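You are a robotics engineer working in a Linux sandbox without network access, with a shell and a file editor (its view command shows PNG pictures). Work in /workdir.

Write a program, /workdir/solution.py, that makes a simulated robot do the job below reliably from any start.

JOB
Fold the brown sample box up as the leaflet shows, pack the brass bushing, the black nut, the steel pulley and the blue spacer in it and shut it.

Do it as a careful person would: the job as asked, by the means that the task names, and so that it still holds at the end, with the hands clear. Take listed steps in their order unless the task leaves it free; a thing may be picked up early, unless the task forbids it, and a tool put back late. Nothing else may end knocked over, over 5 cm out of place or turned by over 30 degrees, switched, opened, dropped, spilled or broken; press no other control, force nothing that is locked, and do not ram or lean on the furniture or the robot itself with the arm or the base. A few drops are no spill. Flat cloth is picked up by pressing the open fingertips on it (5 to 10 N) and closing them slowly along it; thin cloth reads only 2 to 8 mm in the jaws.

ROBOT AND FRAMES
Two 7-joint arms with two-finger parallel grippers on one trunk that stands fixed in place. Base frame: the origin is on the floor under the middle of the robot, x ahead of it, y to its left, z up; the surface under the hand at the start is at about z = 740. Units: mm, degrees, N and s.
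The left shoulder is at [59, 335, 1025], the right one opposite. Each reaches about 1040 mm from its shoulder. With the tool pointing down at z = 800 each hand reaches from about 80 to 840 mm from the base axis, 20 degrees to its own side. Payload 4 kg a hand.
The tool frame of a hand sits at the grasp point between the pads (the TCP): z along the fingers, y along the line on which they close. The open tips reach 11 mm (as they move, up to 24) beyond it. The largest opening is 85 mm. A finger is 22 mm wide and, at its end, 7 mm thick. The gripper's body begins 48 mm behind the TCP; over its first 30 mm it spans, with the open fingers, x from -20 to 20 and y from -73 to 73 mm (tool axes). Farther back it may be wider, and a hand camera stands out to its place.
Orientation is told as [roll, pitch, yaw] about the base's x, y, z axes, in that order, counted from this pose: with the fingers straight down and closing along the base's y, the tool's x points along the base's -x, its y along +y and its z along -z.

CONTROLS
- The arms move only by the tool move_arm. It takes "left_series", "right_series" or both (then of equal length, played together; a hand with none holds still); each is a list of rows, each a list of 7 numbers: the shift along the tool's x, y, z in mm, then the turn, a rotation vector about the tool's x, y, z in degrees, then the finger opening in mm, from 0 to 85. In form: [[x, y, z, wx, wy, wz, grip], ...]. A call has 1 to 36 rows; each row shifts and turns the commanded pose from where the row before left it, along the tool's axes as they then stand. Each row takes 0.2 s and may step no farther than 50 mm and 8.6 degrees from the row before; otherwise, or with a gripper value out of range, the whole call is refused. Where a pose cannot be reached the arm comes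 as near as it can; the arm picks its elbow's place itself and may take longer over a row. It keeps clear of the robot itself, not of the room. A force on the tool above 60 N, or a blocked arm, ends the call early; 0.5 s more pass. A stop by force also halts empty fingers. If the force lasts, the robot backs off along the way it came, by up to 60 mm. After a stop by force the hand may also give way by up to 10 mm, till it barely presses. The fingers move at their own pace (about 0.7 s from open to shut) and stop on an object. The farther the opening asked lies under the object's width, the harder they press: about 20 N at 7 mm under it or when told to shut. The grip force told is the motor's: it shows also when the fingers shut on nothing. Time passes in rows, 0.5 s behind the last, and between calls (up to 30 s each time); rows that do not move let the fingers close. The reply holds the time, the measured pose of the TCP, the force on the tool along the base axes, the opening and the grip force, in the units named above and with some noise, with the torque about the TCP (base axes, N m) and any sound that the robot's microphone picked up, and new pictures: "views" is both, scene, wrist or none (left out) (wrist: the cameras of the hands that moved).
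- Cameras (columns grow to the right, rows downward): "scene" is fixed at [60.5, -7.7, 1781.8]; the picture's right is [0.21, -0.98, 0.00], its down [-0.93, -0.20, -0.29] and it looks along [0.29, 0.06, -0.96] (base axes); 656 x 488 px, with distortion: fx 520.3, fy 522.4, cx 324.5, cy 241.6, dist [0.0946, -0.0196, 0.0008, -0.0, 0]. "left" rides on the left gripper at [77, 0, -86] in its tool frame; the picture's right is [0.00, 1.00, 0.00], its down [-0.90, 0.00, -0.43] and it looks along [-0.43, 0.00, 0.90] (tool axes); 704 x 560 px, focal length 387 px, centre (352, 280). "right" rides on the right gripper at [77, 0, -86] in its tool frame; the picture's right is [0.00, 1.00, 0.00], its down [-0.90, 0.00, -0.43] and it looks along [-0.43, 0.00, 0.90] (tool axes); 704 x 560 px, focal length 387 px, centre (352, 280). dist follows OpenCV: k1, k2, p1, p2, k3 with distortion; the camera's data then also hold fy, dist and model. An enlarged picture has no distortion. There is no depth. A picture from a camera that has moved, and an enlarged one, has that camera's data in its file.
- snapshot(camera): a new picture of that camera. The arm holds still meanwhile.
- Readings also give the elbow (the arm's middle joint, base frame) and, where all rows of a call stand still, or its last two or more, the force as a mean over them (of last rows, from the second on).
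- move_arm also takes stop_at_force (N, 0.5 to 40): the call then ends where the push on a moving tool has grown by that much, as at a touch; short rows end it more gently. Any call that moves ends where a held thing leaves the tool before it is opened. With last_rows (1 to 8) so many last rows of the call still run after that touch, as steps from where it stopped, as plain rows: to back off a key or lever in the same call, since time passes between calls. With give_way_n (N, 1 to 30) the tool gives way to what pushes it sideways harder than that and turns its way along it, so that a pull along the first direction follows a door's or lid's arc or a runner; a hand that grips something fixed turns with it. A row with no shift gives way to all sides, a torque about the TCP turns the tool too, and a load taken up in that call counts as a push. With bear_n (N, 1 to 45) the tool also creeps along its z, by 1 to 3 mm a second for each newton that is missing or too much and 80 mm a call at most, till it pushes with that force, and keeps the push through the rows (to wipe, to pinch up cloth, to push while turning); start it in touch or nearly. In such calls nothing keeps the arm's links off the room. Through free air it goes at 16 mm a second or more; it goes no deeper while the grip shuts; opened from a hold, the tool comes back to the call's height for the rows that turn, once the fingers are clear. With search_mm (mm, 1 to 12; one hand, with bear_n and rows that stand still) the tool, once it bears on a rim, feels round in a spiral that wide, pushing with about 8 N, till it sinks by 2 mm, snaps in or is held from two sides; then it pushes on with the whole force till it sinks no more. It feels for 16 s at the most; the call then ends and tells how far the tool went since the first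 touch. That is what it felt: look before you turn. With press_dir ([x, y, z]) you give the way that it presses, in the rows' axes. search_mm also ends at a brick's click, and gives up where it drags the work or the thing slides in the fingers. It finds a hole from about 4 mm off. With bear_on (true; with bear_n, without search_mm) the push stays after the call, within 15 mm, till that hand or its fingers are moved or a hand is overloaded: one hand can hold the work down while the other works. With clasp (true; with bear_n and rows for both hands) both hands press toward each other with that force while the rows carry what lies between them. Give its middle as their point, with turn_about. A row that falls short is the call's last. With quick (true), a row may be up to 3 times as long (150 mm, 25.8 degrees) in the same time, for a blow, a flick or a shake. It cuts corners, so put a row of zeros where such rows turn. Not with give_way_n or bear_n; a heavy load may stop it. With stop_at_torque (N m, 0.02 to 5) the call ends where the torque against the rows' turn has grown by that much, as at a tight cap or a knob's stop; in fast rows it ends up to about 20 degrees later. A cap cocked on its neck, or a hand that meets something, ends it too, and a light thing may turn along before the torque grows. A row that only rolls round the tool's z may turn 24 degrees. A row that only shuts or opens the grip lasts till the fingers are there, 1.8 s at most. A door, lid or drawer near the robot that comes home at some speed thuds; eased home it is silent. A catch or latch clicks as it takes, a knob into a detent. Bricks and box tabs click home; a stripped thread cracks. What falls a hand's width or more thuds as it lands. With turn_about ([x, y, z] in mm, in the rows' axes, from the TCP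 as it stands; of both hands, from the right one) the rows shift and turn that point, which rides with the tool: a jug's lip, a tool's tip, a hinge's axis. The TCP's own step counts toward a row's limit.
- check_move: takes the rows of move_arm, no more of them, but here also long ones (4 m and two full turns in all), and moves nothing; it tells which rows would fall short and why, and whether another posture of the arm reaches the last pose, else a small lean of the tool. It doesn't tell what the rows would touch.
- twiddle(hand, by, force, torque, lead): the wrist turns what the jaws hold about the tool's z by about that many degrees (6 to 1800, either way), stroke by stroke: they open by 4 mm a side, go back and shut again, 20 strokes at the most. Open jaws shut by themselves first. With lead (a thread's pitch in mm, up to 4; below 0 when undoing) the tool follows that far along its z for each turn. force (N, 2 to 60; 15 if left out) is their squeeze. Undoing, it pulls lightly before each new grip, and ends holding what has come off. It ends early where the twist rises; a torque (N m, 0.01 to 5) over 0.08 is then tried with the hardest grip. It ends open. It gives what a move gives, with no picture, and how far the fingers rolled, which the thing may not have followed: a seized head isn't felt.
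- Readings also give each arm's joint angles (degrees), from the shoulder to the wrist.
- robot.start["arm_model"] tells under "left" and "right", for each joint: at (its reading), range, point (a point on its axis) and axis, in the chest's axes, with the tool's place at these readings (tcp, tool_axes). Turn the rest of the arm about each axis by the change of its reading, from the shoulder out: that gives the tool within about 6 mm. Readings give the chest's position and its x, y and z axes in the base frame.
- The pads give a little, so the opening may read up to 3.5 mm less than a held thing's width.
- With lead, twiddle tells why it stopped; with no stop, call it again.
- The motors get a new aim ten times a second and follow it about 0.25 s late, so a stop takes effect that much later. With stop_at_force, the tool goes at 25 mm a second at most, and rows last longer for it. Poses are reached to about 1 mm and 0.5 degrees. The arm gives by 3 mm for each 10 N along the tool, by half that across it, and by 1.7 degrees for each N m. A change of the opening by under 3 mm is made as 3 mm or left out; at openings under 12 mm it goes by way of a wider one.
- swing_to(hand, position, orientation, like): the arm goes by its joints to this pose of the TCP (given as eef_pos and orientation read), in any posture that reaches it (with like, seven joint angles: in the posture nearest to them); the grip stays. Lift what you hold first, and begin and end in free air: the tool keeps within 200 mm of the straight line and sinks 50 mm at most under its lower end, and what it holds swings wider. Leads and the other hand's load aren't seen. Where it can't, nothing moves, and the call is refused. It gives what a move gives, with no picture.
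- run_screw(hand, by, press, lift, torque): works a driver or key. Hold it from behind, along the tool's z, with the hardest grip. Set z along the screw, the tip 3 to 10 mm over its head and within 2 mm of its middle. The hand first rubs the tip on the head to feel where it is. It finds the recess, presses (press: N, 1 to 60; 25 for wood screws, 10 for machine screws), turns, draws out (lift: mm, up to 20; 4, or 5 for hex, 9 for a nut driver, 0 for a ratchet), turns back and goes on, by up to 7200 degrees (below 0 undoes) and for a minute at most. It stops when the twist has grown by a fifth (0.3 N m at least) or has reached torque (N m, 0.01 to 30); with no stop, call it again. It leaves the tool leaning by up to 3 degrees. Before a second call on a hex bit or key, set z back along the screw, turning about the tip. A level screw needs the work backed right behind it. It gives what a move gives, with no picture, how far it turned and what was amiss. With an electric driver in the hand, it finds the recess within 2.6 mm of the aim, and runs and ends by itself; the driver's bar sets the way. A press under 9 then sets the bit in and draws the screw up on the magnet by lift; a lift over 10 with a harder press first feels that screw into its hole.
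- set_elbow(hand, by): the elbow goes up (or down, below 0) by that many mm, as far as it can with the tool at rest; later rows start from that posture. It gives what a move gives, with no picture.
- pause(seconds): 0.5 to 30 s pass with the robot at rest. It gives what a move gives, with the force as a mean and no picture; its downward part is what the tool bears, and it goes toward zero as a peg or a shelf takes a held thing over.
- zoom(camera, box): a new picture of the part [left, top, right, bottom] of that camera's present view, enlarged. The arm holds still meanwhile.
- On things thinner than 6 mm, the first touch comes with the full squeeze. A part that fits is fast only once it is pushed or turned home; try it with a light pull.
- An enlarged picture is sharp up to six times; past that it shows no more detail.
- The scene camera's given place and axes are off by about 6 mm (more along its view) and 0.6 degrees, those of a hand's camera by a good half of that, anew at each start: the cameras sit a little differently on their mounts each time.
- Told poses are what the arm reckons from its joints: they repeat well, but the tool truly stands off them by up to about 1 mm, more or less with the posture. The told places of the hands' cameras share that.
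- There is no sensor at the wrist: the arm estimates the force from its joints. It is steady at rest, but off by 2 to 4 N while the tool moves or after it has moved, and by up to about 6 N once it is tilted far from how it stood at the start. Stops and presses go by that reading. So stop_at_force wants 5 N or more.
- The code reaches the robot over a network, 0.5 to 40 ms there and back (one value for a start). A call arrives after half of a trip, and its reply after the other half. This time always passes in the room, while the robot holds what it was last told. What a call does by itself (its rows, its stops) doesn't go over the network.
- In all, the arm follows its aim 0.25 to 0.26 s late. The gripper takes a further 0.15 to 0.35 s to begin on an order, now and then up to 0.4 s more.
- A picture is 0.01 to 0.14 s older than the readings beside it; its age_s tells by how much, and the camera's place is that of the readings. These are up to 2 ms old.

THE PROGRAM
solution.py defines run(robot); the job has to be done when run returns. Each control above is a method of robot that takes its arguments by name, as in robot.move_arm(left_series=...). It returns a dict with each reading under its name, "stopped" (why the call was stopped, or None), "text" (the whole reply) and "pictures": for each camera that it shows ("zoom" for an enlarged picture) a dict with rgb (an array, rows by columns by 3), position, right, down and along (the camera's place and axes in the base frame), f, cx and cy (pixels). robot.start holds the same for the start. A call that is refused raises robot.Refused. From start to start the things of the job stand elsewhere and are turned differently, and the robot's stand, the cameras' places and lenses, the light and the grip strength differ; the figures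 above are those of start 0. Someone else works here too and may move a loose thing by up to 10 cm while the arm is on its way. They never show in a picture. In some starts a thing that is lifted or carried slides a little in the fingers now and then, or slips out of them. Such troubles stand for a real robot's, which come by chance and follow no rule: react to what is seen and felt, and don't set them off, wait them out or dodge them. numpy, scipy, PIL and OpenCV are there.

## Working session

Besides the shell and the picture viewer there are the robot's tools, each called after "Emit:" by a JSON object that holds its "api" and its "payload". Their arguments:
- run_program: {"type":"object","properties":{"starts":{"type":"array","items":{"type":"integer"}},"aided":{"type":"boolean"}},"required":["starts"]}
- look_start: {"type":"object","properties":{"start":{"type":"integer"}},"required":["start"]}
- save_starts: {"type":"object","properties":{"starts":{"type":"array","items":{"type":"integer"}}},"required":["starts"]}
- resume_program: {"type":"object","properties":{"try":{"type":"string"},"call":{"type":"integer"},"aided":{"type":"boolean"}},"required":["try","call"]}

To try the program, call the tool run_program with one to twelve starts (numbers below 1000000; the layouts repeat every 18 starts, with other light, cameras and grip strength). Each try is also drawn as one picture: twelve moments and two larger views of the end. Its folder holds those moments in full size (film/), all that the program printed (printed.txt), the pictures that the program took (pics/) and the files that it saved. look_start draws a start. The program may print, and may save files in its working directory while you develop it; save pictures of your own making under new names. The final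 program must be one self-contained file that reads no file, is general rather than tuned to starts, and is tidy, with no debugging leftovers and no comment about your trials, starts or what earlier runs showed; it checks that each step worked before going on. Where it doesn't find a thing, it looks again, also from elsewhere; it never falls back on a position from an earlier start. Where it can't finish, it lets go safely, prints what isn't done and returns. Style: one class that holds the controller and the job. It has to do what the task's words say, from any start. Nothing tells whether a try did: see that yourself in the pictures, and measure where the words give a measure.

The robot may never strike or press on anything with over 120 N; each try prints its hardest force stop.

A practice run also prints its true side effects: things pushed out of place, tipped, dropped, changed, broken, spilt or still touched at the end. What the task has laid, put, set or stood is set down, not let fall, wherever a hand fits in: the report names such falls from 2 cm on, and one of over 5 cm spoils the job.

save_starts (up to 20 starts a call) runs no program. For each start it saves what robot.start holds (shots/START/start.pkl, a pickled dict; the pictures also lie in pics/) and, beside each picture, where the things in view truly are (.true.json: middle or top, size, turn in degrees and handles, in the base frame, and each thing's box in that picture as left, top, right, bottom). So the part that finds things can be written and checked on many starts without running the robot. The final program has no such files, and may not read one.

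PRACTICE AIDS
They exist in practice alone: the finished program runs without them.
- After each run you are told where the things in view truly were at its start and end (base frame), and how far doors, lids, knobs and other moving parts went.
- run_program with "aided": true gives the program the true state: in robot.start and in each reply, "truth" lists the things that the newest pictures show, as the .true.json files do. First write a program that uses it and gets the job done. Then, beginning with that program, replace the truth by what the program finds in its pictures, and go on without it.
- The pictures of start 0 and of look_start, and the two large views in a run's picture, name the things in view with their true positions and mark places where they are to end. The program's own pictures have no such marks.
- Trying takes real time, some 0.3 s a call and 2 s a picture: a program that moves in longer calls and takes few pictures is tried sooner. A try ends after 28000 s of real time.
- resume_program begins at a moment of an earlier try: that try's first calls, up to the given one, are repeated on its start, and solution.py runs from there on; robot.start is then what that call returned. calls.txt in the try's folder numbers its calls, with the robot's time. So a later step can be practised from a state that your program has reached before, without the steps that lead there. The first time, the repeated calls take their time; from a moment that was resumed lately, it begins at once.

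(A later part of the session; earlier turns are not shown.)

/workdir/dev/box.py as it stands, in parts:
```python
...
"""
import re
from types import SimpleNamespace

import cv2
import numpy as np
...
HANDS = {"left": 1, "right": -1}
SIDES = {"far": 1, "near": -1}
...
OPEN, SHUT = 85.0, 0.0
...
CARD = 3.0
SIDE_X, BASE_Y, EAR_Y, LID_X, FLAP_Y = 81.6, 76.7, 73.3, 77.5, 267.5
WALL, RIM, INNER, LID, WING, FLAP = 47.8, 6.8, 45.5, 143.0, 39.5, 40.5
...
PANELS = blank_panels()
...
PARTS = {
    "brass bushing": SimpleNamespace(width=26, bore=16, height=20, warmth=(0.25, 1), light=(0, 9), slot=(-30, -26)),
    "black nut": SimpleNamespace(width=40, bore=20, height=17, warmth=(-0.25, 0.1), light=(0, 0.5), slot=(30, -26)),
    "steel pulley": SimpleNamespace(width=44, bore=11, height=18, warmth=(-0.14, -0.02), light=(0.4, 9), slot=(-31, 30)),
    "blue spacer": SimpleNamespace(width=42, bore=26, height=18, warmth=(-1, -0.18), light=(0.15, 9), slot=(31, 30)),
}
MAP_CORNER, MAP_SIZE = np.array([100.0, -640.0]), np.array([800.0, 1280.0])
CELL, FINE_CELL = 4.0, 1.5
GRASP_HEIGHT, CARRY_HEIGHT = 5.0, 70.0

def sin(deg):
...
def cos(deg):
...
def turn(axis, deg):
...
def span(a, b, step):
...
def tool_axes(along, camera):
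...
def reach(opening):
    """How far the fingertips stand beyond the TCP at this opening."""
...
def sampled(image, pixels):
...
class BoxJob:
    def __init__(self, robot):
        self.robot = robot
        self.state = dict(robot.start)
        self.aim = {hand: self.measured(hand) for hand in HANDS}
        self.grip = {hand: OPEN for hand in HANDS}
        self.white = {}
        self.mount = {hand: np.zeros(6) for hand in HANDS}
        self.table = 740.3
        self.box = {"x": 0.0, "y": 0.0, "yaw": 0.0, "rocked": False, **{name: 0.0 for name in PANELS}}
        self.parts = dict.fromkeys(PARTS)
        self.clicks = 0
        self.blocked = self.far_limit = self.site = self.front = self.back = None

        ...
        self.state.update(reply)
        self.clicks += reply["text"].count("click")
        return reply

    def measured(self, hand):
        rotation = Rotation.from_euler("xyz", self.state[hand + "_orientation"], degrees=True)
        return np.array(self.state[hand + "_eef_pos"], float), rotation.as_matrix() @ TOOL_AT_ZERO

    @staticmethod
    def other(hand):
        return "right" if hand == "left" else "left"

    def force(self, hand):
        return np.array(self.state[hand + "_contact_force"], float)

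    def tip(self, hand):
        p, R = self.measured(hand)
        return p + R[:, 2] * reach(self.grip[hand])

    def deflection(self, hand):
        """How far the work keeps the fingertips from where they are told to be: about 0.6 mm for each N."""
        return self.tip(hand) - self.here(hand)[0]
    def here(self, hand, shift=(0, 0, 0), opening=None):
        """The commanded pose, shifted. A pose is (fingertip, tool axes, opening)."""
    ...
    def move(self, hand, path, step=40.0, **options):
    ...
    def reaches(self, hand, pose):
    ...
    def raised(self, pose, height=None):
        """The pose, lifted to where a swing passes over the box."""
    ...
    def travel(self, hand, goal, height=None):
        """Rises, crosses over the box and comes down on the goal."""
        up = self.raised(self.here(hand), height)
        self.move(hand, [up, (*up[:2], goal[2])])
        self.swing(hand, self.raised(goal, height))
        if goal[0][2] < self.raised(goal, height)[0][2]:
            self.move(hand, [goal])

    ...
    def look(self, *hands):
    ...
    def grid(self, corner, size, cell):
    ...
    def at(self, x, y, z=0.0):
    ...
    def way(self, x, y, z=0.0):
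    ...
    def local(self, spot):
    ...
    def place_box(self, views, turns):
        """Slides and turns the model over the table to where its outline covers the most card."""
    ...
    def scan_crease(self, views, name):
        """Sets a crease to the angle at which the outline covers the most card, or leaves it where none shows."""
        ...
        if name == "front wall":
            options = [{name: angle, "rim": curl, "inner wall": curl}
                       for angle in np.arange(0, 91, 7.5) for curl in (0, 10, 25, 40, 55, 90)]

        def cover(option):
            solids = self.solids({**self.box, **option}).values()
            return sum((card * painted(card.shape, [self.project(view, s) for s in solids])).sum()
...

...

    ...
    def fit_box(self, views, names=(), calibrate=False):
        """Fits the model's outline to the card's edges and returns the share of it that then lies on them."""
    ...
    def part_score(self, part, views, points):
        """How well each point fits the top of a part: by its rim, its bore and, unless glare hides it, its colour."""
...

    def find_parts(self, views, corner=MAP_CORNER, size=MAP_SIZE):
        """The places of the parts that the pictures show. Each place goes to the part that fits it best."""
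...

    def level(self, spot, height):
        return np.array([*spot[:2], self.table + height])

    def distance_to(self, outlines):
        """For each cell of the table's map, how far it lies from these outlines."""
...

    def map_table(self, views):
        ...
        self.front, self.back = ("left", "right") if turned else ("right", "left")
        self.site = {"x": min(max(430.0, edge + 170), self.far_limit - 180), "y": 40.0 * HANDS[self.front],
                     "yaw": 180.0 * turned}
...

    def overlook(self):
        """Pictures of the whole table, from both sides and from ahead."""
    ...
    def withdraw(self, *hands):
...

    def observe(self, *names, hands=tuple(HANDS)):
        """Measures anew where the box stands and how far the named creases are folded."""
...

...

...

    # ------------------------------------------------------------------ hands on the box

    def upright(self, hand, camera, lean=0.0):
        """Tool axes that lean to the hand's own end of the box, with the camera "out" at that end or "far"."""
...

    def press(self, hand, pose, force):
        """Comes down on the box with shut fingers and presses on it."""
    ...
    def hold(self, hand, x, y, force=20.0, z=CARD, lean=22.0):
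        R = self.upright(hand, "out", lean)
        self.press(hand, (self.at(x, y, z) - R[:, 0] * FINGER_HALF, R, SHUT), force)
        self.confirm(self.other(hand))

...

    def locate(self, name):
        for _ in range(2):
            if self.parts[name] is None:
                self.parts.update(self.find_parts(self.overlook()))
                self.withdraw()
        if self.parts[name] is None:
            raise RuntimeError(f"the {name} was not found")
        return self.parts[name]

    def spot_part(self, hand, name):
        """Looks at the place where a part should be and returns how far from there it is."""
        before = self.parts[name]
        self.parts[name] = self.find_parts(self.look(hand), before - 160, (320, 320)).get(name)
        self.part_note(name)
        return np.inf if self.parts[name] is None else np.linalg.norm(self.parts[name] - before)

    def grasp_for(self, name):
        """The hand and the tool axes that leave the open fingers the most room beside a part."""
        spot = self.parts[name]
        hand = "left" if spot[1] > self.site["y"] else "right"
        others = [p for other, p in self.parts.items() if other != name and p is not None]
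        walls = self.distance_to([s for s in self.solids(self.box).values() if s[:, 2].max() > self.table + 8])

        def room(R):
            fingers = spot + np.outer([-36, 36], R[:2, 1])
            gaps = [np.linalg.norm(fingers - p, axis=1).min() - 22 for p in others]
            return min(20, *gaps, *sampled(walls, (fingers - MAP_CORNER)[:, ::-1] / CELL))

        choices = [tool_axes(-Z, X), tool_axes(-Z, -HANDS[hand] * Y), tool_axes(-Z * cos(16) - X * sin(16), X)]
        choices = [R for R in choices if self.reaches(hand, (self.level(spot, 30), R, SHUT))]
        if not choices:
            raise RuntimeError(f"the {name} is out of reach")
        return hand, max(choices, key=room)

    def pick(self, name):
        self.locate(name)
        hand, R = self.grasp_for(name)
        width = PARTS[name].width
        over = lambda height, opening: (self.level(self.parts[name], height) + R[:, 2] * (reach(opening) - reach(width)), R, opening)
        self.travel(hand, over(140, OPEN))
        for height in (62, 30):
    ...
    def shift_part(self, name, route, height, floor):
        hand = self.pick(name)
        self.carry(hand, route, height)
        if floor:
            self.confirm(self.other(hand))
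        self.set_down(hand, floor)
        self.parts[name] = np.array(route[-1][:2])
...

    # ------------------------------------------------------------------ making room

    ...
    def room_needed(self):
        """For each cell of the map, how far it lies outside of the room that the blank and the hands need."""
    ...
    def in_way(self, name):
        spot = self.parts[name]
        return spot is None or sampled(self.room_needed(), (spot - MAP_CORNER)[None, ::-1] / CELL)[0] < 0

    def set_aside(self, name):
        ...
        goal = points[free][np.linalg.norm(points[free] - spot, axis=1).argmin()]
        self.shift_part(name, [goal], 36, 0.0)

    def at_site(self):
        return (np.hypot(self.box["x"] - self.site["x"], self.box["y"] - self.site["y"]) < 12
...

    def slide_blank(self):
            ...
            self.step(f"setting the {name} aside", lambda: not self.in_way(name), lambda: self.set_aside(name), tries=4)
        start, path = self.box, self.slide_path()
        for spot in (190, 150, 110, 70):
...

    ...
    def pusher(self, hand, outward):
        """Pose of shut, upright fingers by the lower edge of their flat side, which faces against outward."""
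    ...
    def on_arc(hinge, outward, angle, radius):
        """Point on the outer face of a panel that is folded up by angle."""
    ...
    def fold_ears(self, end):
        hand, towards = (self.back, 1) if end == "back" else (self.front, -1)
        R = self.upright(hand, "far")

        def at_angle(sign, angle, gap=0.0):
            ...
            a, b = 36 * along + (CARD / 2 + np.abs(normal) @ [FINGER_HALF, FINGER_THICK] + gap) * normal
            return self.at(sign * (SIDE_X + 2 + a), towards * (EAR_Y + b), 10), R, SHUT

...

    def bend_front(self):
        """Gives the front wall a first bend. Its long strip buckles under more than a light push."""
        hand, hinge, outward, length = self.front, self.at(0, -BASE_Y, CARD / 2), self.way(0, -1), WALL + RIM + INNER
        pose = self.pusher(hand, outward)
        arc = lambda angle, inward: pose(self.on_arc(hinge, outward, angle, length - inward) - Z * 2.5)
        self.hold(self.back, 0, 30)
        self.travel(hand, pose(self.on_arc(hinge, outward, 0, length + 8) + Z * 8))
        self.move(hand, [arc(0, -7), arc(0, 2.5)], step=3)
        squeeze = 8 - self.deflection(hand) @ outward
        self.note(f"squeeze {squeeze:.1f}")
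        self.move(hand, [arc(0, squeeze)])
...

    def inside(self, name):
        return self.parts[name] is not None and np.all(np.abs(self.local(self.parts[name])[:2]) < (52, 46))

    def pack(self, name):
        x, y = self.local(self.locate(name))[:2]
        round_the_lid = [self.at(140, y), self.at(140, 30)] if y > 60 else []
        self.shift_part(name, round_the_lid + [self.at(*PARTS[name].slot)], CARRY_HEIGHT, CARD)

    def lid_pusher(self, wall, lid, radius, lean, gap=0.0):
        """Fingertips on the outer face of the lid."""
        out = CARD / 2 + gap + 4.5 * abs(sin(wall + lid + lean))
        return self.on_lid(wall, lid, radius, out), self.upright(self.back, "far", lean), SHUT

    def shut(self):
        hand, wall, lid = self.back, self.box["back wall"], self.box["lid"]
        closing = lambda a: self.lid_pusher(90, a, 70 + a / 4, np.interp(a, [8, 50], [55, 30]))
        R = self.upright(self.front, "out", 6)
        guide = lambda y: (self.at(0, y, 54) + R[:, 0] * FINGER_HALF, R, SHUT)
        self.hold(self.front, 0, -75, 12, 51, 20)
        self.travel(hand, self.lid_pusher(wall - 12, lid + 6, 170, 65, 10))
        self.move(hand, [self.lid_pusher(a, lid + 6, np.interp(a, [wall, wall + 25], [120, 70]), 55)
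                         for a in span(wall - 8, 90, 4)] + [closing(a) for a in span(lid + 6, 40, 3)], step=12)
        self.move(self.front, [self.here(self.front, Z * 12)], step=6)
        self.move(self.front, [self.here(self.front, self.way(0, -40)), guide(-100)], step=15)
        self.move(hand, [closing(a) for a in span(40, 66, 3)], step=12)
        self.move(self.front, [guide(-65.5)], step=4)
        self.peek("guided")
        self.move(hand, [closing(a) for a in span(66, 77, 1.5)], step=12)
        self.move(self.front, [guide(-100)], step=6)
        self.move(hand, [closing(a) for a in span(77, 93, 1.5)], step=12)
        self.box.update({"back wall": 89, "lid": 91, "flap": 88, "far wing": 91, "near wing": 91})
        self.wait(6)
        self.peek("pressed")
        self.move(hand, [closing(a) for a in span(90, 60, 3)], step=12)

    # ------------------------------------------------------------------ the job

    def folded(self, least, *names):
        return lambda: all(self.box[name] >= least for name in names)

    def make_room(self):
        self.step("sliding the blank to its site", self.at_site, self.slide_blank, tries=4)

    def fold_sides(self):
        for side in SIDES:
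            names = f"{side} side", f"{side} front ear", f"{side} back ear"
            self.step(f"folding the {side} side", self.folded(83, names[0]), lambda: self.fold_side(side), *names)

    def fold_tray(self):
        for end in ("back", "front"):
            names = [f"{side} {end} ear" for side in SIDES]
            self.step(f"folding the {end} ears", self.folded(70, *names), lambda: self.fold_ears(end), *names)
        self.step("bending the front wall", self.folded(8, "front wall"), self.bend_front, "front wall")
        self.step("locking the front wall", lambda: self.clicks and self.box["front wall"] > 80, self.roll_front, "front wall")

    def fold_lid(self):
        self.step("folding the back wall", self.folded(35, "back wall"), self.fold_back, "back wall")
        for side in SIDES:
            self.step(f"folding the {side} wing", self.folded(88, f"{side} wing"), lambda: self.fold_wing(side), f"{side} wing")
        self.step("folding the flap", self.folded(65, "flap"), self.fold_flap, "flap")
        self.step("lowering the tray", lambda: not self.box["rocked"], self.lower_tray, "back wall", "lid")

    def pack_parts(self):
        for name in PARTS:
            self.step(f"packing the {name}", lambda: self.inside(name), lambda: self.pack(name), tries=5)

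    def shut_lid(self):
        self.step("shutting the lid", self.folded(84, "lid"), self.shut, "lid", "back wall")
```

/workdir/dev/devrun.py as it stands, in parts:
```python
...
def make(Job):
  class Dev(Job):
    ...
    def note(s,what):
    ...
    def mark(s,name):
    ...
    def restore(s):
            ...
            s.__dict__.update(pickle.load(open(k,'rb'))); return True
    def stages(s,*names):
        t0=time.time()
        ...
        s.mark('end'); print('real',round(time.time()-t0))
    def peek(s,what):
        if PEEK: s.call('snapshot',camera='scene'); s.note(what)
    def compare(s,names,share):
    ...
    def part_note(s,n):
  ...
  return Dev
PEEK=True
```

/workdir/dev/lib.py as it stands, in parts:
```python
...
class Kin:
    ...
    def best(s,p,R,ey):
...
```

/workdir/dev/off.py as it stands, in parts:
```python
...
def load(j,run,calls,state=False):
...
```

```bash
cd /workdir/dev; python - <<'E'
s=open('box.py').read()
def between(a,b,new):
    global s
    i=s.index(a); j=s.index(b,i) if b else len(s)
    s=s[:i]+new+s[j:]
def rep(a,b):
    global s
    assert s.count(a)==1,(a,s.count(a))
    s=s.replace(a,b)
rep('''        self.clicks = 0
''','''        self.packed = set()
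        self.clicks = 0
''')
rep('''        if goal[0][2] < self.raised(goal, height)[0][2]:
            self.move(hand, [goal])''','''        drop = self.raised(goal, height)[0][2] - goal[0][2]
        if drop > 0:
            self.move(hand, [(goal[0] + Z * left, *goal[1:]) for left in span(min(drop, 40), 0, 10)])''')
rep('''                       for angle in np.arange(0, 91, 7.5) for curl in (0, 10, 25, 40, 55, 90)]
''','''                       for angle in np.arange(0, 91, 7.5) for curl in (0, 10, 25, 40, 55, 90)]
        if name == "back wall":
            options = [{**option, "rocked": rocked} for option in options[:20] for rocked in (False, True)]
''')
between('    def find_parts(','    def level(','''    def find_parts(self, views, around=None):
        """The places of the parts that the pictures show. Each place goes to the part that fits it best."""
        points = self.grid(MAP_CORNER, MAP_SIZE, FINE_CELL) if around is None else self.grid(around - 160, (320, 320), FINE_CELL)
        distance = lambda spot: np.linalg.norm(points[..., :2] - spot, axis=2)
        scores, found = {name: self.part_score(part, views, points) for name, part in PARTS.items()}, {}
        self.last_score = {}
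        for name, spot in self.parts.items():
            scores[name] *= self.on_map(self.blocked, points) < 0.5
            if spot is not None:
                scores[name] += 0.12 * (distance(spot) < 12)
        while scores:
            name = max(scores, key=lambda n: scores[n].max())
            score = scores.pop(name)
            self.last_score[name] = round(float(score.max()), 2)
            if score.max() > 0.52:
                found[name] = points.reshape(-1, 3)[score.argmax(), :2]
                for rest in scores.values():
                    rest[distance(found[name]) < 30] = 0
        return found

    def track_parts(self, views):
        for name, spot in self.parts.items():
            if spot is not None and name not in self.packed:
                self.parts[name] = self.find_parts(views, spot).get(name, spot)

''')
rep('''    def distance_to(self, outlines):''','''    @staticmethod
    def on_map(cells, spots):
        index = (np.asarray(spots)[..., :2] - MAP_CORNER) / CELL
        return ndimage.map_coordinates(cells.astype(float), np.moveaxis(index, -1, 0), order=1, mode="nearest")

    def distance_to(self, outlines):''')
rep('''        self.blocked = self.far_limit = self.site = self.front = self.back = None''','''        self.blocked = np.zeros(np.int32(MAP_SIZE / CELL), bool)
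        self.far_limit = self.site = self.front = self.back = None''')
between('    def observe(','    # ------------------------------------------------------------------ hands on the box','''    def match_box(self, views, guess, names):
        self.box = dict(guess)
        self.place_box(views, np.arange(-30, 31, 3.0))
        for name in names:
            self.scan_crease(views, name)
        share = self.fit_box(views, [name for name in PANELS if self.box[name] or name in names])
        self.compare(names, share)
        return share, self.box

    def observe(self, names=(), earlier=None, hands=tuple(HANDS)):
        """Measures anew where the box stands and how far the named creases are folded. Returns the pictures."""
        guesses = [dict(self.box), earlier or self.box]
        self.withdraw(*hands)
        views = self.look(*hands)
        for last in (len(hands) < 2, True):
            matches = [self.match_box(views, guesses[0], names)]
            if matches[0][0] < 0.88:
                matches += [self.match_box(views, guess, names) for guess in (matches[0][1], guesses[1])]
            share, self.box = max(matches, key=lambda match: match[0])
            if share > 0.7:
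                return views
            if last:
                raise RuntimeError("the box doesn't look as it should")
            views = self.overlook()
            self.withdraw()

    def unmoved(self, hand):
        """Whether this hand's camera shows the box where it was measured."""
        measured, before = dict(self.box), np.array([self.at(0, 0), self.at(0, 200)])
        share = self.fit_box(self.look(hand))
        shift = np.abs([self.at(0, 0), self.at(0, 200)] - before).max()
        self.note(f"confirm {share:.2f} {shift:.1f}")
        self.box = measured
        return share > 0.5 and shift < 5

    def confirm(self, hand):
        if not self.unmoved(hand):
            raise InterruptedError("the box has moved")

    def step(self, what, done, action, *names):
        """Does an action until the pictures show that it is done."""
        for _ in range(TRIES):
            if done():
                return
            self.mark(what)
            earlier = dict(self.box)
            try:
                action()
            except InterruptedError as reason:
                print(f"Interrupted while {what}: {reason}")
                self.let_go()
            views = self.observe(names, earlier)
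            if not done():
                self.track_parts(views)
        if not done():
            raise RuntimeError(f"{what} didn't work")

    def let_go(self):
        """Sets down what a hand holds and lifts both hands off the work."""
        for hand in HANDS:
            if self.holding(hand):
                self.set_down(hand)
            opening = self.grip[hand] if self.state[hand + "_width"] < 2 else min(self.state[hand + "_width"] + 14, OPEN)
            self.move(hand, [self.here(hand, opening=opening)] * 3 + [self.here(hand, Z * 30, opening)], step=6)

''')
rep('''GRASP_HEIGHT, CARRY_HEIGHT = 5.0, 70.0''','''GRASP_HEIGHT, OVER_TABLE, OVER_WALL = 5.0, 36.0, 68.0
TRIES = 5''')
rep('''        R = self.upright(hand, "out", lean)
        self.press(hand, (self.at(x, y, z)''','''        """Holds the box down at this point. While its lid lies flat, it is first brought back to its site."""
        if self.box["back wall"] < 10 and (not self.at_site(3) or any(map(self.in_way, PARTS))):
            self.make_room()
        R = self.upright(hand, "out", lean)
        self.press(hand, (self.at(x, y, z)''')
between('    def locate(','    # ------------------------------------------------------------------ making room','''    def locate(self, name):
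        for _ in range(2):
            if self.parts[name] is None:
                self.parts[name] = self.find_parts(self.overlook()).get(name)
                self.withdraw()
        if self.parts[name] is None:
            raise RuntimeError(f"the {name} was not found")
        return self.parts[name]

    def spot_part(self, hand, name):
        """Looks at the place where a part should be and returns how far from there it is."""
        before = self.parts[name]
        self.parts[name] = self.find_parts(self.look(hand), before).get(name)
        self.part_note(name)
        return np.inf if self.parts[name] is None else np.linalg.norm(self.parts[name] - before)

    def grasp_for(self, name):
        """The hand and the tool axes that leave the fingers, the gripper's body and its camera the most room."""
        spot, solids = self.parts[name], self.solids(self.box).values()
        hand = "left" if spot[1] > self.site["y"] else "right"
        others = [p for other, p in self.parts.items() if other != name and p is not None]
        low, tall = (self.distance_to([s for s in solids if s[:, 2].max() > self.table + height]) for height in (8, 65))
        fixed = CELL * ndimage.distance_transform_edt(~self.blocked)

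        def room(R):
            x, y = R[:2, 0], R[:2, 1]
            fingers = spot + np.outer([-1, 1], y) * (PARTS[name].width / 2 + 16)
            gaps = [np.linalg.norm(fingers - p, axis=1).min() - 22 for p in others]
            gaps += [*self.on_map(low, fingers) - 8, *self.on_map(tall, [spot - 60 * y, spot + 60 * y, spot + 85 * x]) - 15]
            return min(20, *gaps, *self.on_map(fixed, [spot + 60 * x])) + R[0, 0] + 50 * abs(R[2, 2])

        choices = [turn(Z, a) @ tool_axes(-Z, X) for a in range(-90, 91, 30)] + [tool_axes(-Z * cos(16) - X * sin(16), X)]
        choices = [R for R in choices if self.reaches(hand, (self.level(spot, 30), R, SHUT))]
        if not choices:
            raise RuntimeError(f"the {name} is out of reach")
        return hand, max(choices, key=room)

    def holding(self, hand):
        return self.grip[hand] == SHUT and self.state[hand + "_width"] > 12

    def pick(self, name):
        self.locate(name)
        hand, R = self.grasp_for(name)
        width = PARTS[name].width

        def over(height, opening):
            return self.level(self.parts[name], height) + R[:, 2] * (reach(opening) - reach(width)), R, opening

        self.travel(hand, over(140, OPEN))
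        for height, opening in ((62, OPEN), (30, width + 24)):
            if self.spot_part(hand, name) > 20:
                raise InterruptedError("it has moved")
            self.move(hand, [over(height, opening)] * 2, step=15)
        if self.move(hand, [over(GRASP_HEIGHT, width + 24)], step=5, stop_at_force=10):
            raise InterruptedError("the fingers met something")
        self.move(hand, [self.here(hand, opening=SHUT)] * 5)
        self.note(f"width {self.state[hand + '_width']}")
        return hand

    def carry(self, hand, name, route, R=None):
        """Carries a part through these (place, height) points."""
        for spot, height in route:
            self.move(hand, [(self.level(spot, height), self.here(hand)[1] if R is None else R, SHUT)], step=20)
            if not self.holding(hand):
                self.parts[name] = None
                raise InterruptedError(f"the {name} is not in the fingers")

    def set_down(self, hand, floor=0.0):
        """Lowers a part until it stands, and opens the fingers."""
        tip, R, _ = self.here(hand)
        self.move(hand, [(self.level(tip, floor - 1), R, SHUT)], step=4, stop_at_force=6)
        self.note(f"down {self.tip(hand)[2] - self.table:.1f} w {self.state[hand + '_width']}")
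        self.move(hand, [self.here(hand, opening=min(self.state[hand + "_width"] + 8, OPEN))] * 4)
        self.move(hand, [self.here(hand, Z * 70)] + [self.here(hand, Z * 120, OPEN)] * 3, step=15)

''')
rep('''        return spot is None or sampled(self.room_needed(), (spot - MAP_CORNER)[None, ::-1] / CELL)[0] < 0''','''        return spot is None or self.on_map(self.room_needed(), [spot])[0] < 0''')
rep('''        self.shift_part(name, [goal], 36, 0.0)''','''        self.pick(name)
        self.carry(hand, name, [(self.parts[name], OVER_TABLE), (goal, OVER_TABLE)])
        self.set_down(hand)
        self.parts[name] = goal
        self.spot_part(hand, name)''')
between('    def at_site(','        start, path = self.box','''    def at_site(self, slack=1):
        return (np.hypot(self.box["x"] - self.site["x"], self.box["y"] - self.site["y"]) < 15 * slack
                and abs((self.box["yaw"] - self.site["yaw"] + 180) % 360 - 180) < 4 * slack)

    def make_room(self):
        """Sets aside the parts that lie in the way and slides the blank to its site."""
        for _ in range(TRIES):
            for name in PARTS:
                self.step(f"setting the {name} aside", lambda: not self.in_way(name), lambda: self.set_aside(name))
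            if self.at_site():
                return
            self.step("sliding the blank", lambda: self.at_site() or any(map(self.in_way, PARTS)), self.slide_blank)
        raise RuntimeError("there is no room for the work")

    def slide_blank(self):
''')
rep('''        hand, towards = (self.back, 1) if end == "back" else (self.front, -1)
        R = self.upright(hand, "far")
''','''        hand, towards = (self.back, 1) if end == "back" else (self.front, -1)
''')
rep('''towards * (EAR_Y + b), 10), R, SHUT''','''towards * (EAR_Y + b), 10), self.upright(hand, "far"), SHUT''')
rep('''        hand, hinge, outward, length = self.front, self.at(0, -BASE_Y, CARD / 2), self.way(0, -1), WALL + RIM + INNER
        pose = self.pusher(hand, outward)
        arc = lambda angle, inward: pose(self.on_arc(hinge, outward, angle, length - inward) - Z * 2.5)
        self.hold(self.back, 0, 30)
''','''        self.hold(self.back, 0, 30)
        hand, hinge, outward, length = self.front, self.at(0, -BASE_Y, CARD / 2), self.way(0, -1), WALL + RIM + INNER
        pose = self.pusher(hand, outward)
        arc = lambda angle, inward: pose(self.on_arc(hinge, outward, angle, length - inward) - Z * 2.5)
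''')
between('    def inside(','    def lid_pusher(','''    def pack(self, name):
        """Carries a part low over the table and round the open lid, lifts it over the wall and stands it in its place."""
        hand = self.pick(name)
        self.packed.discard(name)
        x, y = self.local(self.parts[name])[:2]
        route = [(x, y)]
        if y > 60 and max(abs(x), y) > SIDE_X:
            beside = 150 if x > -40 or y > 310 else -220
            route += [(beside, y), (beside, 0)]
        nearest = np.array(route[-1]) * min(1, 140 / np.abs(route[-1]).max())
        low = [(self.at(*spot), OVER_TABLE) for spot in (*route, nearest)] if np.abs(nearest).max() > 139 else []
        self.carry(hand, name, low + [(self.at(*(nearest if low else route[0])), OVER_WALL)])
        R = self.here(hand)[1]
        R = turn(Z, -np.degrees(np.arctan2(R[1, 0], R[0, 0]))) @ R
        for _ in range(TRIES):
            self.carry(hand, name, [(self.at(*PARTS[name].slot), OVER_WALL)], R)
            if self.unmoved(self.other(hand)):
                break
            self.observe(hands=[self.other(hand)])
        self.carry(hand, name, [(self.at(*PARTS[name].slot), 34)])
        self.set_down(hand, CARD)
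        self.packed.add(name)
        self.check_packed(self.look(hand))

    def check_packed(self, views):
        """Takes a part off the packed ones where it shows somewhere else than in its place in the box."""
        self.parts.update({name: self.at(*PARTS[name].slot)[:2] for name in self.packed})
        for name, spot in self.find_parts(views, self.at(0, 0)[:2]).items():
            if name in self.packed and np.linalg.norm(spot - self.parts[name]) > 11:
                self.packed.discard(name)
                self.parts[name] = spot
        print("   ", self.last_score.values(), self.packed)  # dev

    def pack_next(self):
        """Packs one more part, first any that lies astray in the box."""
        loose = [name for name in PARTS if name not in self.packed]
        astray = [name for name in loose if np.abs(self.local(self.locate(name))).max() < SIDE_X]
        self.pack((astray or loose)[0])

''')
between('    def folded(',None,'''    def folded(self, least, *names):
        return lambda: all(self.box[name] >= least for name in names)

    def steps(self):
        """The job in the leaflet's order: what is done, how to tell that it worked, how, and the creases that it moves."""
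        for side in SIDES:
            names = f"{side} side", f"{side} front ear", f"{side} back ear"
            yield f"folding the {side} side", self.folded(83, names[0]), partial(self.fold_side, side), *names
        for end in ("back", "front"):
            names = [f"{side} {end} ear" for side in SIDES]
            yield f"folding the {end} ears", self.folded(70, *names), partial(self.fold_ears, end), *names
        yield ("bending the front wall", lambda: 2 * self.box["front wall"] + self.box["rim"] > 16,
               self.bend_front, "front wall")
        yield "locking the front wall", lambda: self.clicks and self.box["front wall"] > 80, self.roll_front, "front wall"
        yield "folding the back wall", lambda: self.box["rocked"] and self.box["back wall"] > 35, self.fold_back, "back wall"
        for side in SIDES:
            yield f"folding the {side} wing", self.folded(88, f"{side} wing"), partial(self.fold_wing, side), f"{side} wing"
        yield "folding the flap", self.folded(65, "flap"), self.fold_flap, "flap"
        yield "lowering the tray", lambda: not self.box["rocked"], self.lower_tray, "back wall", "lid"
        for count in range(1, len(PARTS) + 1):
            yield f"packing part {count} of {len(PARTS)}", lambda count=count: len(self.packed) >= count, self.pack_next
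        yield "shutting the lid", self.folded(84, "lid"), self.shut, "lid", "back wall"

    def run(self):
        steps = list(self.steps())
        try:
            self.survey()
            self.make_room()
            while steps:
                self.step(*steps[0])
                steps.pop(0)
            print("The box is folded, packed and shut.")
        except (RuntimeError, InterruptedError, self.robot.Refused) as reason:
            print(f"Stopped: {reason}. Not done: {', '.join(step[0] for step in steps)}.")
            with suppress(InterruptedError, self.robot.Refused):
                self.let_go()
                self.withdraw()


def run(robot):
    BoxJob(robot).run()
''')
rep('import re\n','import re\nfrom contextlib import suppress\nfrom functools import partial\n')
open('box.py','w').write(s)

d=open('devrun.py').read()
i=d.index('    def stages('); j=d.index('    def peek(')
d=d[:i]+'''    resumed=False; first=None; last=None
    def survey(s):
        if not s.resumed: Job.survey(s)
    def make_room(s):
        if s.resumed and s.first: s.resumed=False; return
        Job.make_room(s)
    def steps(s):
        L=list(Job.steps(s)); ix=lambda k,d: [i for i,x in enumerate(L) if k in x[0]][0] if k else d
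        return L[ix(s.first,0):ix(s.last,len(L)-1)+1]
    def go(s,first,last):
        t0=time.time(); r=bool(s.restore()); s.resumed=r; s.first=first if r else None; s.last=last
        s.run(); s.mark('end'); print('real',round(time.time()-t0),'cpu',round(time.process_time()))
'''+d[j:]
d=d.replace("PEEK=True","PEEK=os.path.exists('/workdir/dev/PEEK')")
open('devrun.py','w').write(d)
E
cat > go.sh <<'E'
#!/bin/bash
# usage: go.sh [first step text] [last step text]   (first only matters when resuming)
cat > /workdir/solution.py <<F
import sys; sys.path.insert(0,'/workdir/dev')
import box, devrun
def run(robot):
    devrun.make(box.BoxJob)(robot).go("$1","$2")
F
E
cat > build.py <<'E'
"""writes /workdir/solution.py from box.py without the development hooks"""
import re, ast
out=[l for l in open('/workdir/dev/box.py').read().split('\n')
     if not re.match(r'\s*self\.(note|peek|mark|compare|part_note|last_score)\b',l) and not l.endswith('# dev')]
src='\n'.join(out); ast.parse(src); open('/workdir/solution.py','w').write(src); print(len(out),'lines, longest',max(map(len,out)))
E
python build.py; python -m pyflakes /workdir/solution.py 2>&1 | head; sed -n '/def hold(/,/def locate/p' box.py; python t6.py $(seq 0 11)
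```

```text
1103 lines, longest 133
python3.13: No module named pyflakes
    def hold(self, hand, x, y, force=20.0, z=CARD, lean=22.0):
        """Holds the box down at this point. While its lid lies flat, it is first brought back to its site."""
        if self.box["back wall"] < 10 and (not self.at_site(3) or any(map(self.in_way, PARTS))):
            self.make_room()
        R = self.upright(hand, "out", lean)
        self.press(hand, (self.at(x, y, z) - R[:, 0] * FINGER_HALF, R, SHUT), force)
        self.confirm(self.other(hand))

    # ------------------------------------------------------------------ parts

    def locate(self, name):
[ 85.  96.  97.  97.  99.  99. 100. 100.] [(0.64, 8, 'hing'), (0.53, 7, 'acer'), (0.51, 11, 'hing'), (0.37, 2, 'hing'), (0.29, 0, 'hing'), (0.27, 6, 'hing'), (0.26, 5, 'acer'), (0.24, 8, 'acer')]
```

View /workdir/shots/0/pics/000_scene.png

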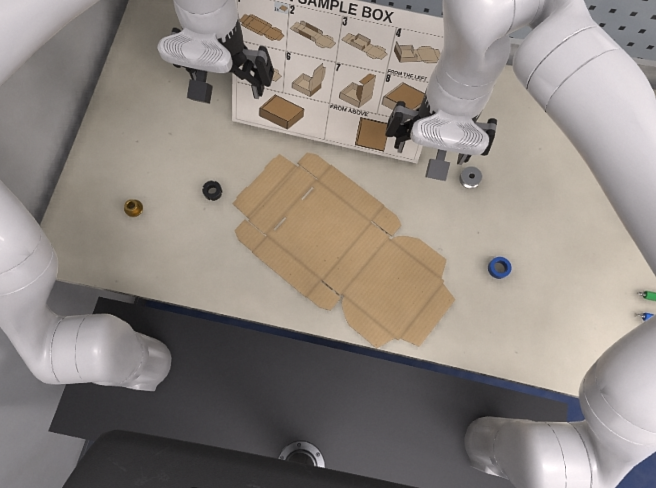

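```bash
cd /workdir; cat shots/0/pics/000_scene.json; echo; python - <<'E'
import json,glob
for i in range(38):
    for f in glob.glob(f'shots/{i}/pics/*.true.json'):
        for t in json.load(open(f))['things']:
            if t['name']=='leaflet': print(i,f[-20:],t)
E
grep -h "edge .* far" runs/04[6-9]*/printed.txt
```

```text
{"position": [60.5, -7.7, 1781.8], "right": [0.2128, -0.9771, 0.0], "down": [-0.9336, -0.2034, -0.295], "along": [0.2883, 0.0628, -0.9555], "f": 520.3, "cx": 324.5, "cy": 241.6, "fy": 522.4, "dist": [0.0946, -0.0196, 0.0008, -0.0, 0], "model": "radial", "age_s": 0.11}
0 /000_scene.true.json {'name': 'leaflet', 'centre': [690.0, 98.0, 873.0], 'size': [420.0, 193.0, 265.0], 'yaw': -92.0, 'tilt': 0, 'foot_top_z': [740.0, 1005.0], 'box': [231, -7, 444, 164]}
0 /000_right.true.json {'name': 'leaflet', 'centre': [690.0, 98.0, 873.0], 'size': [420.0, 193.0, 265.0], 'yaw': -92.0, 'tilt': 0, 'foot_top_z': [740.0, 1005.0], 'box': [327, 294, 704, 560]}
0 s/000_left.true.json {'name': 'leaflet', 'centre': [690.0, 98.0, 873.0], 'size': [420.0, 193.0, 265.0], 'yaw': -92.0, 'tilt': 0, 'foot_top_z': [740.0, 1005.0], 'box': [0, 262, 444, 560]}
2 /000_scene.true.json {'name': 'leaflet', 'centre': [656.0, 48.0, 873.0], 'size': [420.0, 193.0, 265.0], 'yaw': -89.0, 'tilt': 0, 'foot_top_z': [740.0, 1005.0], 'box': [328, 5, 527, 263]}
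2 /000_right.true.json {'name': 'leaflet', 'centre': [656.0, 48.0, 873.0], 'size': [420.0, 193.0, 265.0], 'yaw': -89.0, 'tilt': 0, 'foot_top_z': [740.0, 1005.0], 'box': [499, 218, 704, 482]}
2 s/000_left.true.json {'name': 'leaflet', 'centre': [656.0, 48.0, 873.0], 'size': [420.0, 193.0, 265.0], 'yaw': -89.0, 'tilt': 0, 'foot_top_z': [740.0, 1005.0], 'box': [22, 282, 547, 560]}
6 /000_scene.true.json {'name': 'leaflet', 'centre': [734.0, 22.0, 873.0], 'size': [420.0, 193.0, 265.0], 'yaw': -89.0, 'tilt': 0, 'foot_top_z': [740.0, 1005.0], 'box': [350, 68, 596, 310]}
6 /000_right.true.json {'name': 'leaflet', 'centre': [734.0, 22.0, 873.0], 'size': [420.0, 193.0, 265.0], 'yaw': -89.0, 'tilt': 0, 'foot_top_z': [740.0, 1005.0], 'box': [347, 293, 704, 560]}
6 s/000_left.true.json {'name': 'leaflet', 'centre': [734.0, 22.0, 873.0], 'size': [420.0, 193.0, 265.0], 'yaw': -89.0, 'tilt': 0, 'foot_top_z': [740.0, 1005.0], 'box': [0, 318, 293, 560]}
15 /000_scene.true.json {'name': 'leaflet', 'centre': [721.0, 32.0, 873.0], 'size': [420.0, 193.0, 265.0], 'yaw': -84.0, 'tilt': 0, 'foot_top_z': [740.0, 1005.0], 'box': [308, 75, 511, 285]}
15 /000_right.true.json {'name': 'leaflet', 'centre': [721.0, 32.0, 873.0], 'size': [420.0, 193.0, 265.0], 'yaw': -84.0, 'tilt': 0, 'foot_top_z': [740.0, 1005.0], 'box': [396, 303, 704, 560]}
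15 s/000_left.true.json {'name': 'leaflet', 'centre': [721.0, 32.0, 873.0], 'size': [420.0, 193.0, 265.0], 'yaw': -84.0, 'tilt': 0, 'foot_top_z': [740.0, 1005.0], 'box': [0, 280, 452, 560]}
18 /000_scene.true.json {'name': 'leaflet', 'centre': [690.0, 98.0, 873.0], 'size': [420.0, 193.0, 265.0], 'yaw': -91.0, 'tilt': 0, 'foot_top_z': [740.0, 1005.0], 'box': [347, 131, 477, 295]}
18 /000_right.true.json {'name': 'leaflet', 'centre': [690.0, 98.0, 873.0], 'size': [420.0, 193.0, 265.0], 'yaw': -91.0, 'tilt': 0, 'foot_top_z': [740.0, 1005.0], 'box': [375, 244, 704, 560]}
18 s/000_left.true.json {'name': 'leaflet', 'centre': [690.0, 98.0, 873.0], 'size': [420.0, 193.0, 265.0], 'yaw': -91.0, 'tilt': 0, 'foot_top_z': [740.0, 1005.0], 'box': [0, 291, 349, 560]}
20 /000_scene.true.json {'name': 'leaflet', 'centre': [656.0, 48.0, 873.0], 'size': [420.0, 193.0, 265.0], 'yaw': -89.0, 'tilt': 0, 'foot_top_z': [740.0, 1005.0], 'box': [116, -1, 375, 239]}
20 /000_right.true.json {'name': 'leaflet', 'centre': [656.0, 48.0, 873.0], 'size': [420.0, 193.0, 265.0], 'yaw': -89.0, 'tilt': 0, 'foot_top_z': [740.0, 1005.0], 'box': [541, 187, 704, 428]}
20 s/000_left.true.json {'name': 'leaflet', 'centre': [656.0, 48.0, 873.0], 'size': [420.0, 193.0, 265.0], 'yaw': -89.0, 'tilt': 0, 'foot_top_z': [740.0, 1005.0], 'box': [0, 257, 468, 560]}
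22 /000_scene.true.json {'name': 'leaflet', 'centre': [710.0, 13.0, 873.0], 'size': [420.0, 193.0, 265.0], 'yaw': -94.0, 'tilt': 0, 'foot_top_z': [740.0, 1005.0], 'box': [285, 41, 497, 271]}
22 /000_right.true.json {'name': 'leaflet', 'centre': [710.0, 13.0, 873.0], 'size': [420.0, 193.0, 265.0], 'yaw': -94.0, 'tilt': 0, 'foot_top_z': [740.0, 1005.0], 'box': [305, 278, 704, 560]}
22 s/000_left.true.json {'name': 'leaflet', 'centre': [710.0, 13.0, 873.0], 'size': [420.0, 193.0, 265.0], 'yaw': -94.0, 'tilt': 0, 'foot_top_z': [740.0, 1005.0], 'box': [0, 328, 388, 560]}
24 /000_scene.true.json {'name': 'leaflet', 'centre': [734.0, 22.0, 873.0], 'size': [420.0, 193.0, 265.0], 'yaw': -89.0, 'tilt': 0, 'foot_top_z': [740.0, 1005.0], 'box': [230, -7, 512, 135]}
24 /000_right.true.json {'name': 'leaflet', 'centre': [734.0, 22.0, 873.0], 'size': [420.0, 193.0, 265.0], 'yaw': -89.0, 'tilt': 0, 'foot_top_z': [740.0, 1005.0], 'box': [328, 321, 704, 560]}
24 s/000_left.true.json {'name': 'leaflet', 'centre': [734.0, 22.0, 873.0], 'size': [420.0, 193.0, 265.0], 'yaw': -89.0, 'tilt': 0, 'foot_top_z': [740.0, 1005.0], 'box': [0, 342, 320, 560]}
26 /000_scene.true.json {'name': 'leaflet', 'centre': [742.0, 6.0, 873.0], 'size': [420.0, 193.0, 265.0], 'yaw': -105.0, 'tilt': 0, 'foot_top_z': [740.0, 1005.0], 'box': [348, 114, 466, 265]}
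26 /000_right.true.json {'name': 'leaflet', 'centre': [742.0, 6.0, 873.0], 'size': [420.0, 193.0, 265.0], 'yaw': -105.0, 'tilt': 0, 'foot_top_z': [740.0, 1005.0], 'box': [466, 280, 704, 528]}
26 s/000_left.true.json {'name': 'leaflet', 'centre': [742.0, 6.0, 873.0], 'size': [420.0, 193.0, 265.0], 'yaw': -105.0, 'tilt': 0, 'foot_top_z': [740.0, 1005.0], 'box': [0, 270, 436, 560]}
30 /000_scene.true.json {'name': 'leaflet', 'centre': [747.0, -17.0, 873.0], 'size': [420.0, 193.0, 265.0], 'yaw': -91.0, 'tilt': 0, 'foot_top_z': [740.0, 1005.0], 'box': [181, -6, 448, 160]}
30 /000_right.true.json {'name': 'leaflet', 'centre': [747.0, -17.0, 873.0], 'size': [420.0, 193.0, 265.0], 'yaw': -91.0, 'tilt': 0, 'foot_top_z': [740.0, 1005.0], 'box': [332, 360, 704, 560]}
30 s/000_left.true.json {'name': 'leaflet', 'centre': [747.0, -17.0, 873.0], 'size': [420.0, 193.0, 265.0], 'yaw': -91.0, 'tilt': 0, 'foot_top_z': [740.0, 1005.0], 'box': [0, 335, 393, 560]}
31 /000_scene.true.json {'name': 'leaflet', 'centre': [659.0, 148.0, 873.0], 'size': [420.0, 193.0, 265.0], 'yaw': -93.0, 'tilt': 0, 'foot_top_z': [740.0, 1005.0], 'box': [332, 50, 540, 263]}
31 /000_right.true.json {'name': 'leaflet', 'centre': [659.0, 148.0, 873.0], 'size': [420.0, 193.0, 265.0], 'yaw': -93.0, 'tilt': 0, 'foot_top_z': [740.0, 1005.0], 'box': [362, 279, 704, 560]}
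31 s/000_left.true.json {'name': 'leaflet', 'centre': [659.0, 148.0, 873.0], 'size': [420.0, 193.0, 265.0], 'yaw': -93.0, 'tilt': 0, 'foot_top_z': [740.0, 1005.0], 'box': [0, 269, 295, 560]}
33 /000_scene.true.json {'name': 'leaflet', 'centre': [721.0, 32.0, 873.0], 'size': [420.0, 193.0, 265.0], 'yaw': -84.0, 'tilt': 0, 'foot_top_z': [740.0, 1005.0], 'box': [74, 63, 294, 307]}
33 /000_right.true.json {'name': 'leaflet', 'centre': [721.0, 32.0, 873.0], 'size': [420.0, 193.0, 265.0], 'yaw': -84.0, 'tilt': 0, 'foot_top_z': [740.0, 1005.0], 'box': [478, 277, 704, 542]}
33 s/000_left.true.json {'name': 'leaflet', 'centre': [721.0, 32.0, 873.0], 'size': [420.0, 193.0, 265.0], 'yaw': -84.0, 'tilt': 0, 'foot_top_z': [740.0, 1005.0], 'box': [0, 290, 494, 560]}
36 /000_scene.true.json {'name': 'leaflet', 'centre': [690.0, 98.0, 873.0], 'size': [420.0, 193.0, 265.0], 'yaw': -91.0, 'tilt': 0, 'foot_top_z': [740.0, 1005.0], 'box': [329, 182, 412, 276]}
36 /000_right.true.json {'name': 'leaflet', 'centre': [690.0, 98.0, 873.0], 'size': [420.0, 193.0, 265.0], 'yaw': -91.0, 'tilt': 0, 'foot_top_z': [740.0, 1005.0], 'box': [317, 305, 704, 560]}
36 s/000_left.true.json {'name': 'leaflet', 'centre': [690.0, 98.0, 873.0], 'size': [420.0, 193.0, 265.0], 'yaw': -91.0, 'tilt': 0, 'foot_top_z': [740.0, 1005.0], 'box': [0, 263, 445, 560]}
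12 edge 244.0 far 680.0 site {'x': 430.0, 'y': -40.0, 'yaw': np.float64(0.0)}: err[-0.3  1.7 -0. ] 
18 edge 244.0 far 680.0 site 430.0 [1.14, 1.14, 1.09, 1.04]: err[-0.3  1.2  0.1] 
```

```bash
cd /workdir; python - <<'E'
import cv2
im=cv2.imread('shots/6/pics/000_scene.png'); cv2.imwrite('pics/a.png',cv2.resize(im[50:330,330:620],None,fx=3,fy=3,interpolation=cv2.INTER_CUBIC))
E
cat shots/6/pics/000_scene.json
```

```text
{"position": [193.0, -672.2, 1365.8], "right": [0.9238, -0.3829, 0.0], "down": [-0.2381, -0.5746, -0.783], "along": [0.2998, 0.7233, -0.622], "f": 546.8, "cx": 324.5, "cy": 241.6, "fy": 549.0, "dist": [0.0946, -0.0196, 0.0008, -0.0, 0], "model": "radial", "age_s": 0.037}
```

View /workdir/pics/a.png

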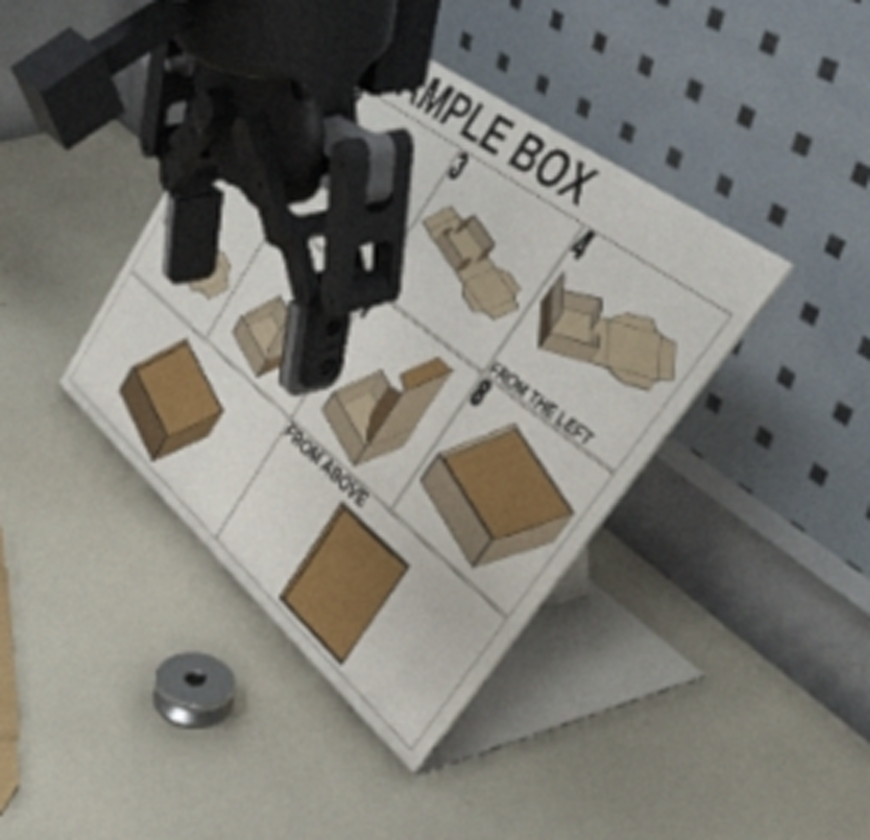

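```bash
cd /workdir; python - <<'E'
import json,numpy as np,cv2
c=json.load(open('shots/6/pics/000_scene.json'))
K=np.array([[c['f'],0,c['cx']],[0,c['fy'],c['cy']],[0,0,1]])
for (u,v),z in(((793,266),1005),((415,772),742),((60,385),742),((703,677),742)):
    p=cv2.undistortPoints(np.array([[[u/3+330,v/3+50]]],float),K,np.array(c['dist'],float))[0,0]
    d=p[0]*np.array(c['right'])+p[1]*np.array(c['down'])+np.array(c['along']); e=np.array(c['position'])
    print((e+d*(z-e[2])/d[2]).round())
E
```

```text
[ 788. -186. 1005.]
[ 640. -188.  742.]
[627. 233. 742.]
[ 830. -185.  742.]
```

```bash
cd /workdir/dev; python - <<'E'
s=open('box.py').read()
def rep(a,b):
    global s
    assert s.count(a)==1,(a,s.count(a))
    s=s.replace(a,b)
rep("self.far_limit - 180)","self.far_limit - 202)")
rep('''                and abs((self.box["yaw"] - self.site["yaw"] + 180) % 360 - 180) < 4 * slack)''','''                and abs((self.box["yaw"] - self.site["yaw"] + 180) % 360 - 180) < 4 * slack
                and self.box["x"] < self.far_limit - 187)''')
rep("beside = 150 if","beside = 160 if")
rep("        self.packed.discard(name)\n        x, y =","        x, y =")
rep("*self.on_map(fixed, [spot + 60 * x]))","*self.on_map(fixed, [spot + 60 * x, *fingers]))")
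open('box.py','w').write(s)
E
./go.sh
```

```text
(no output)
```

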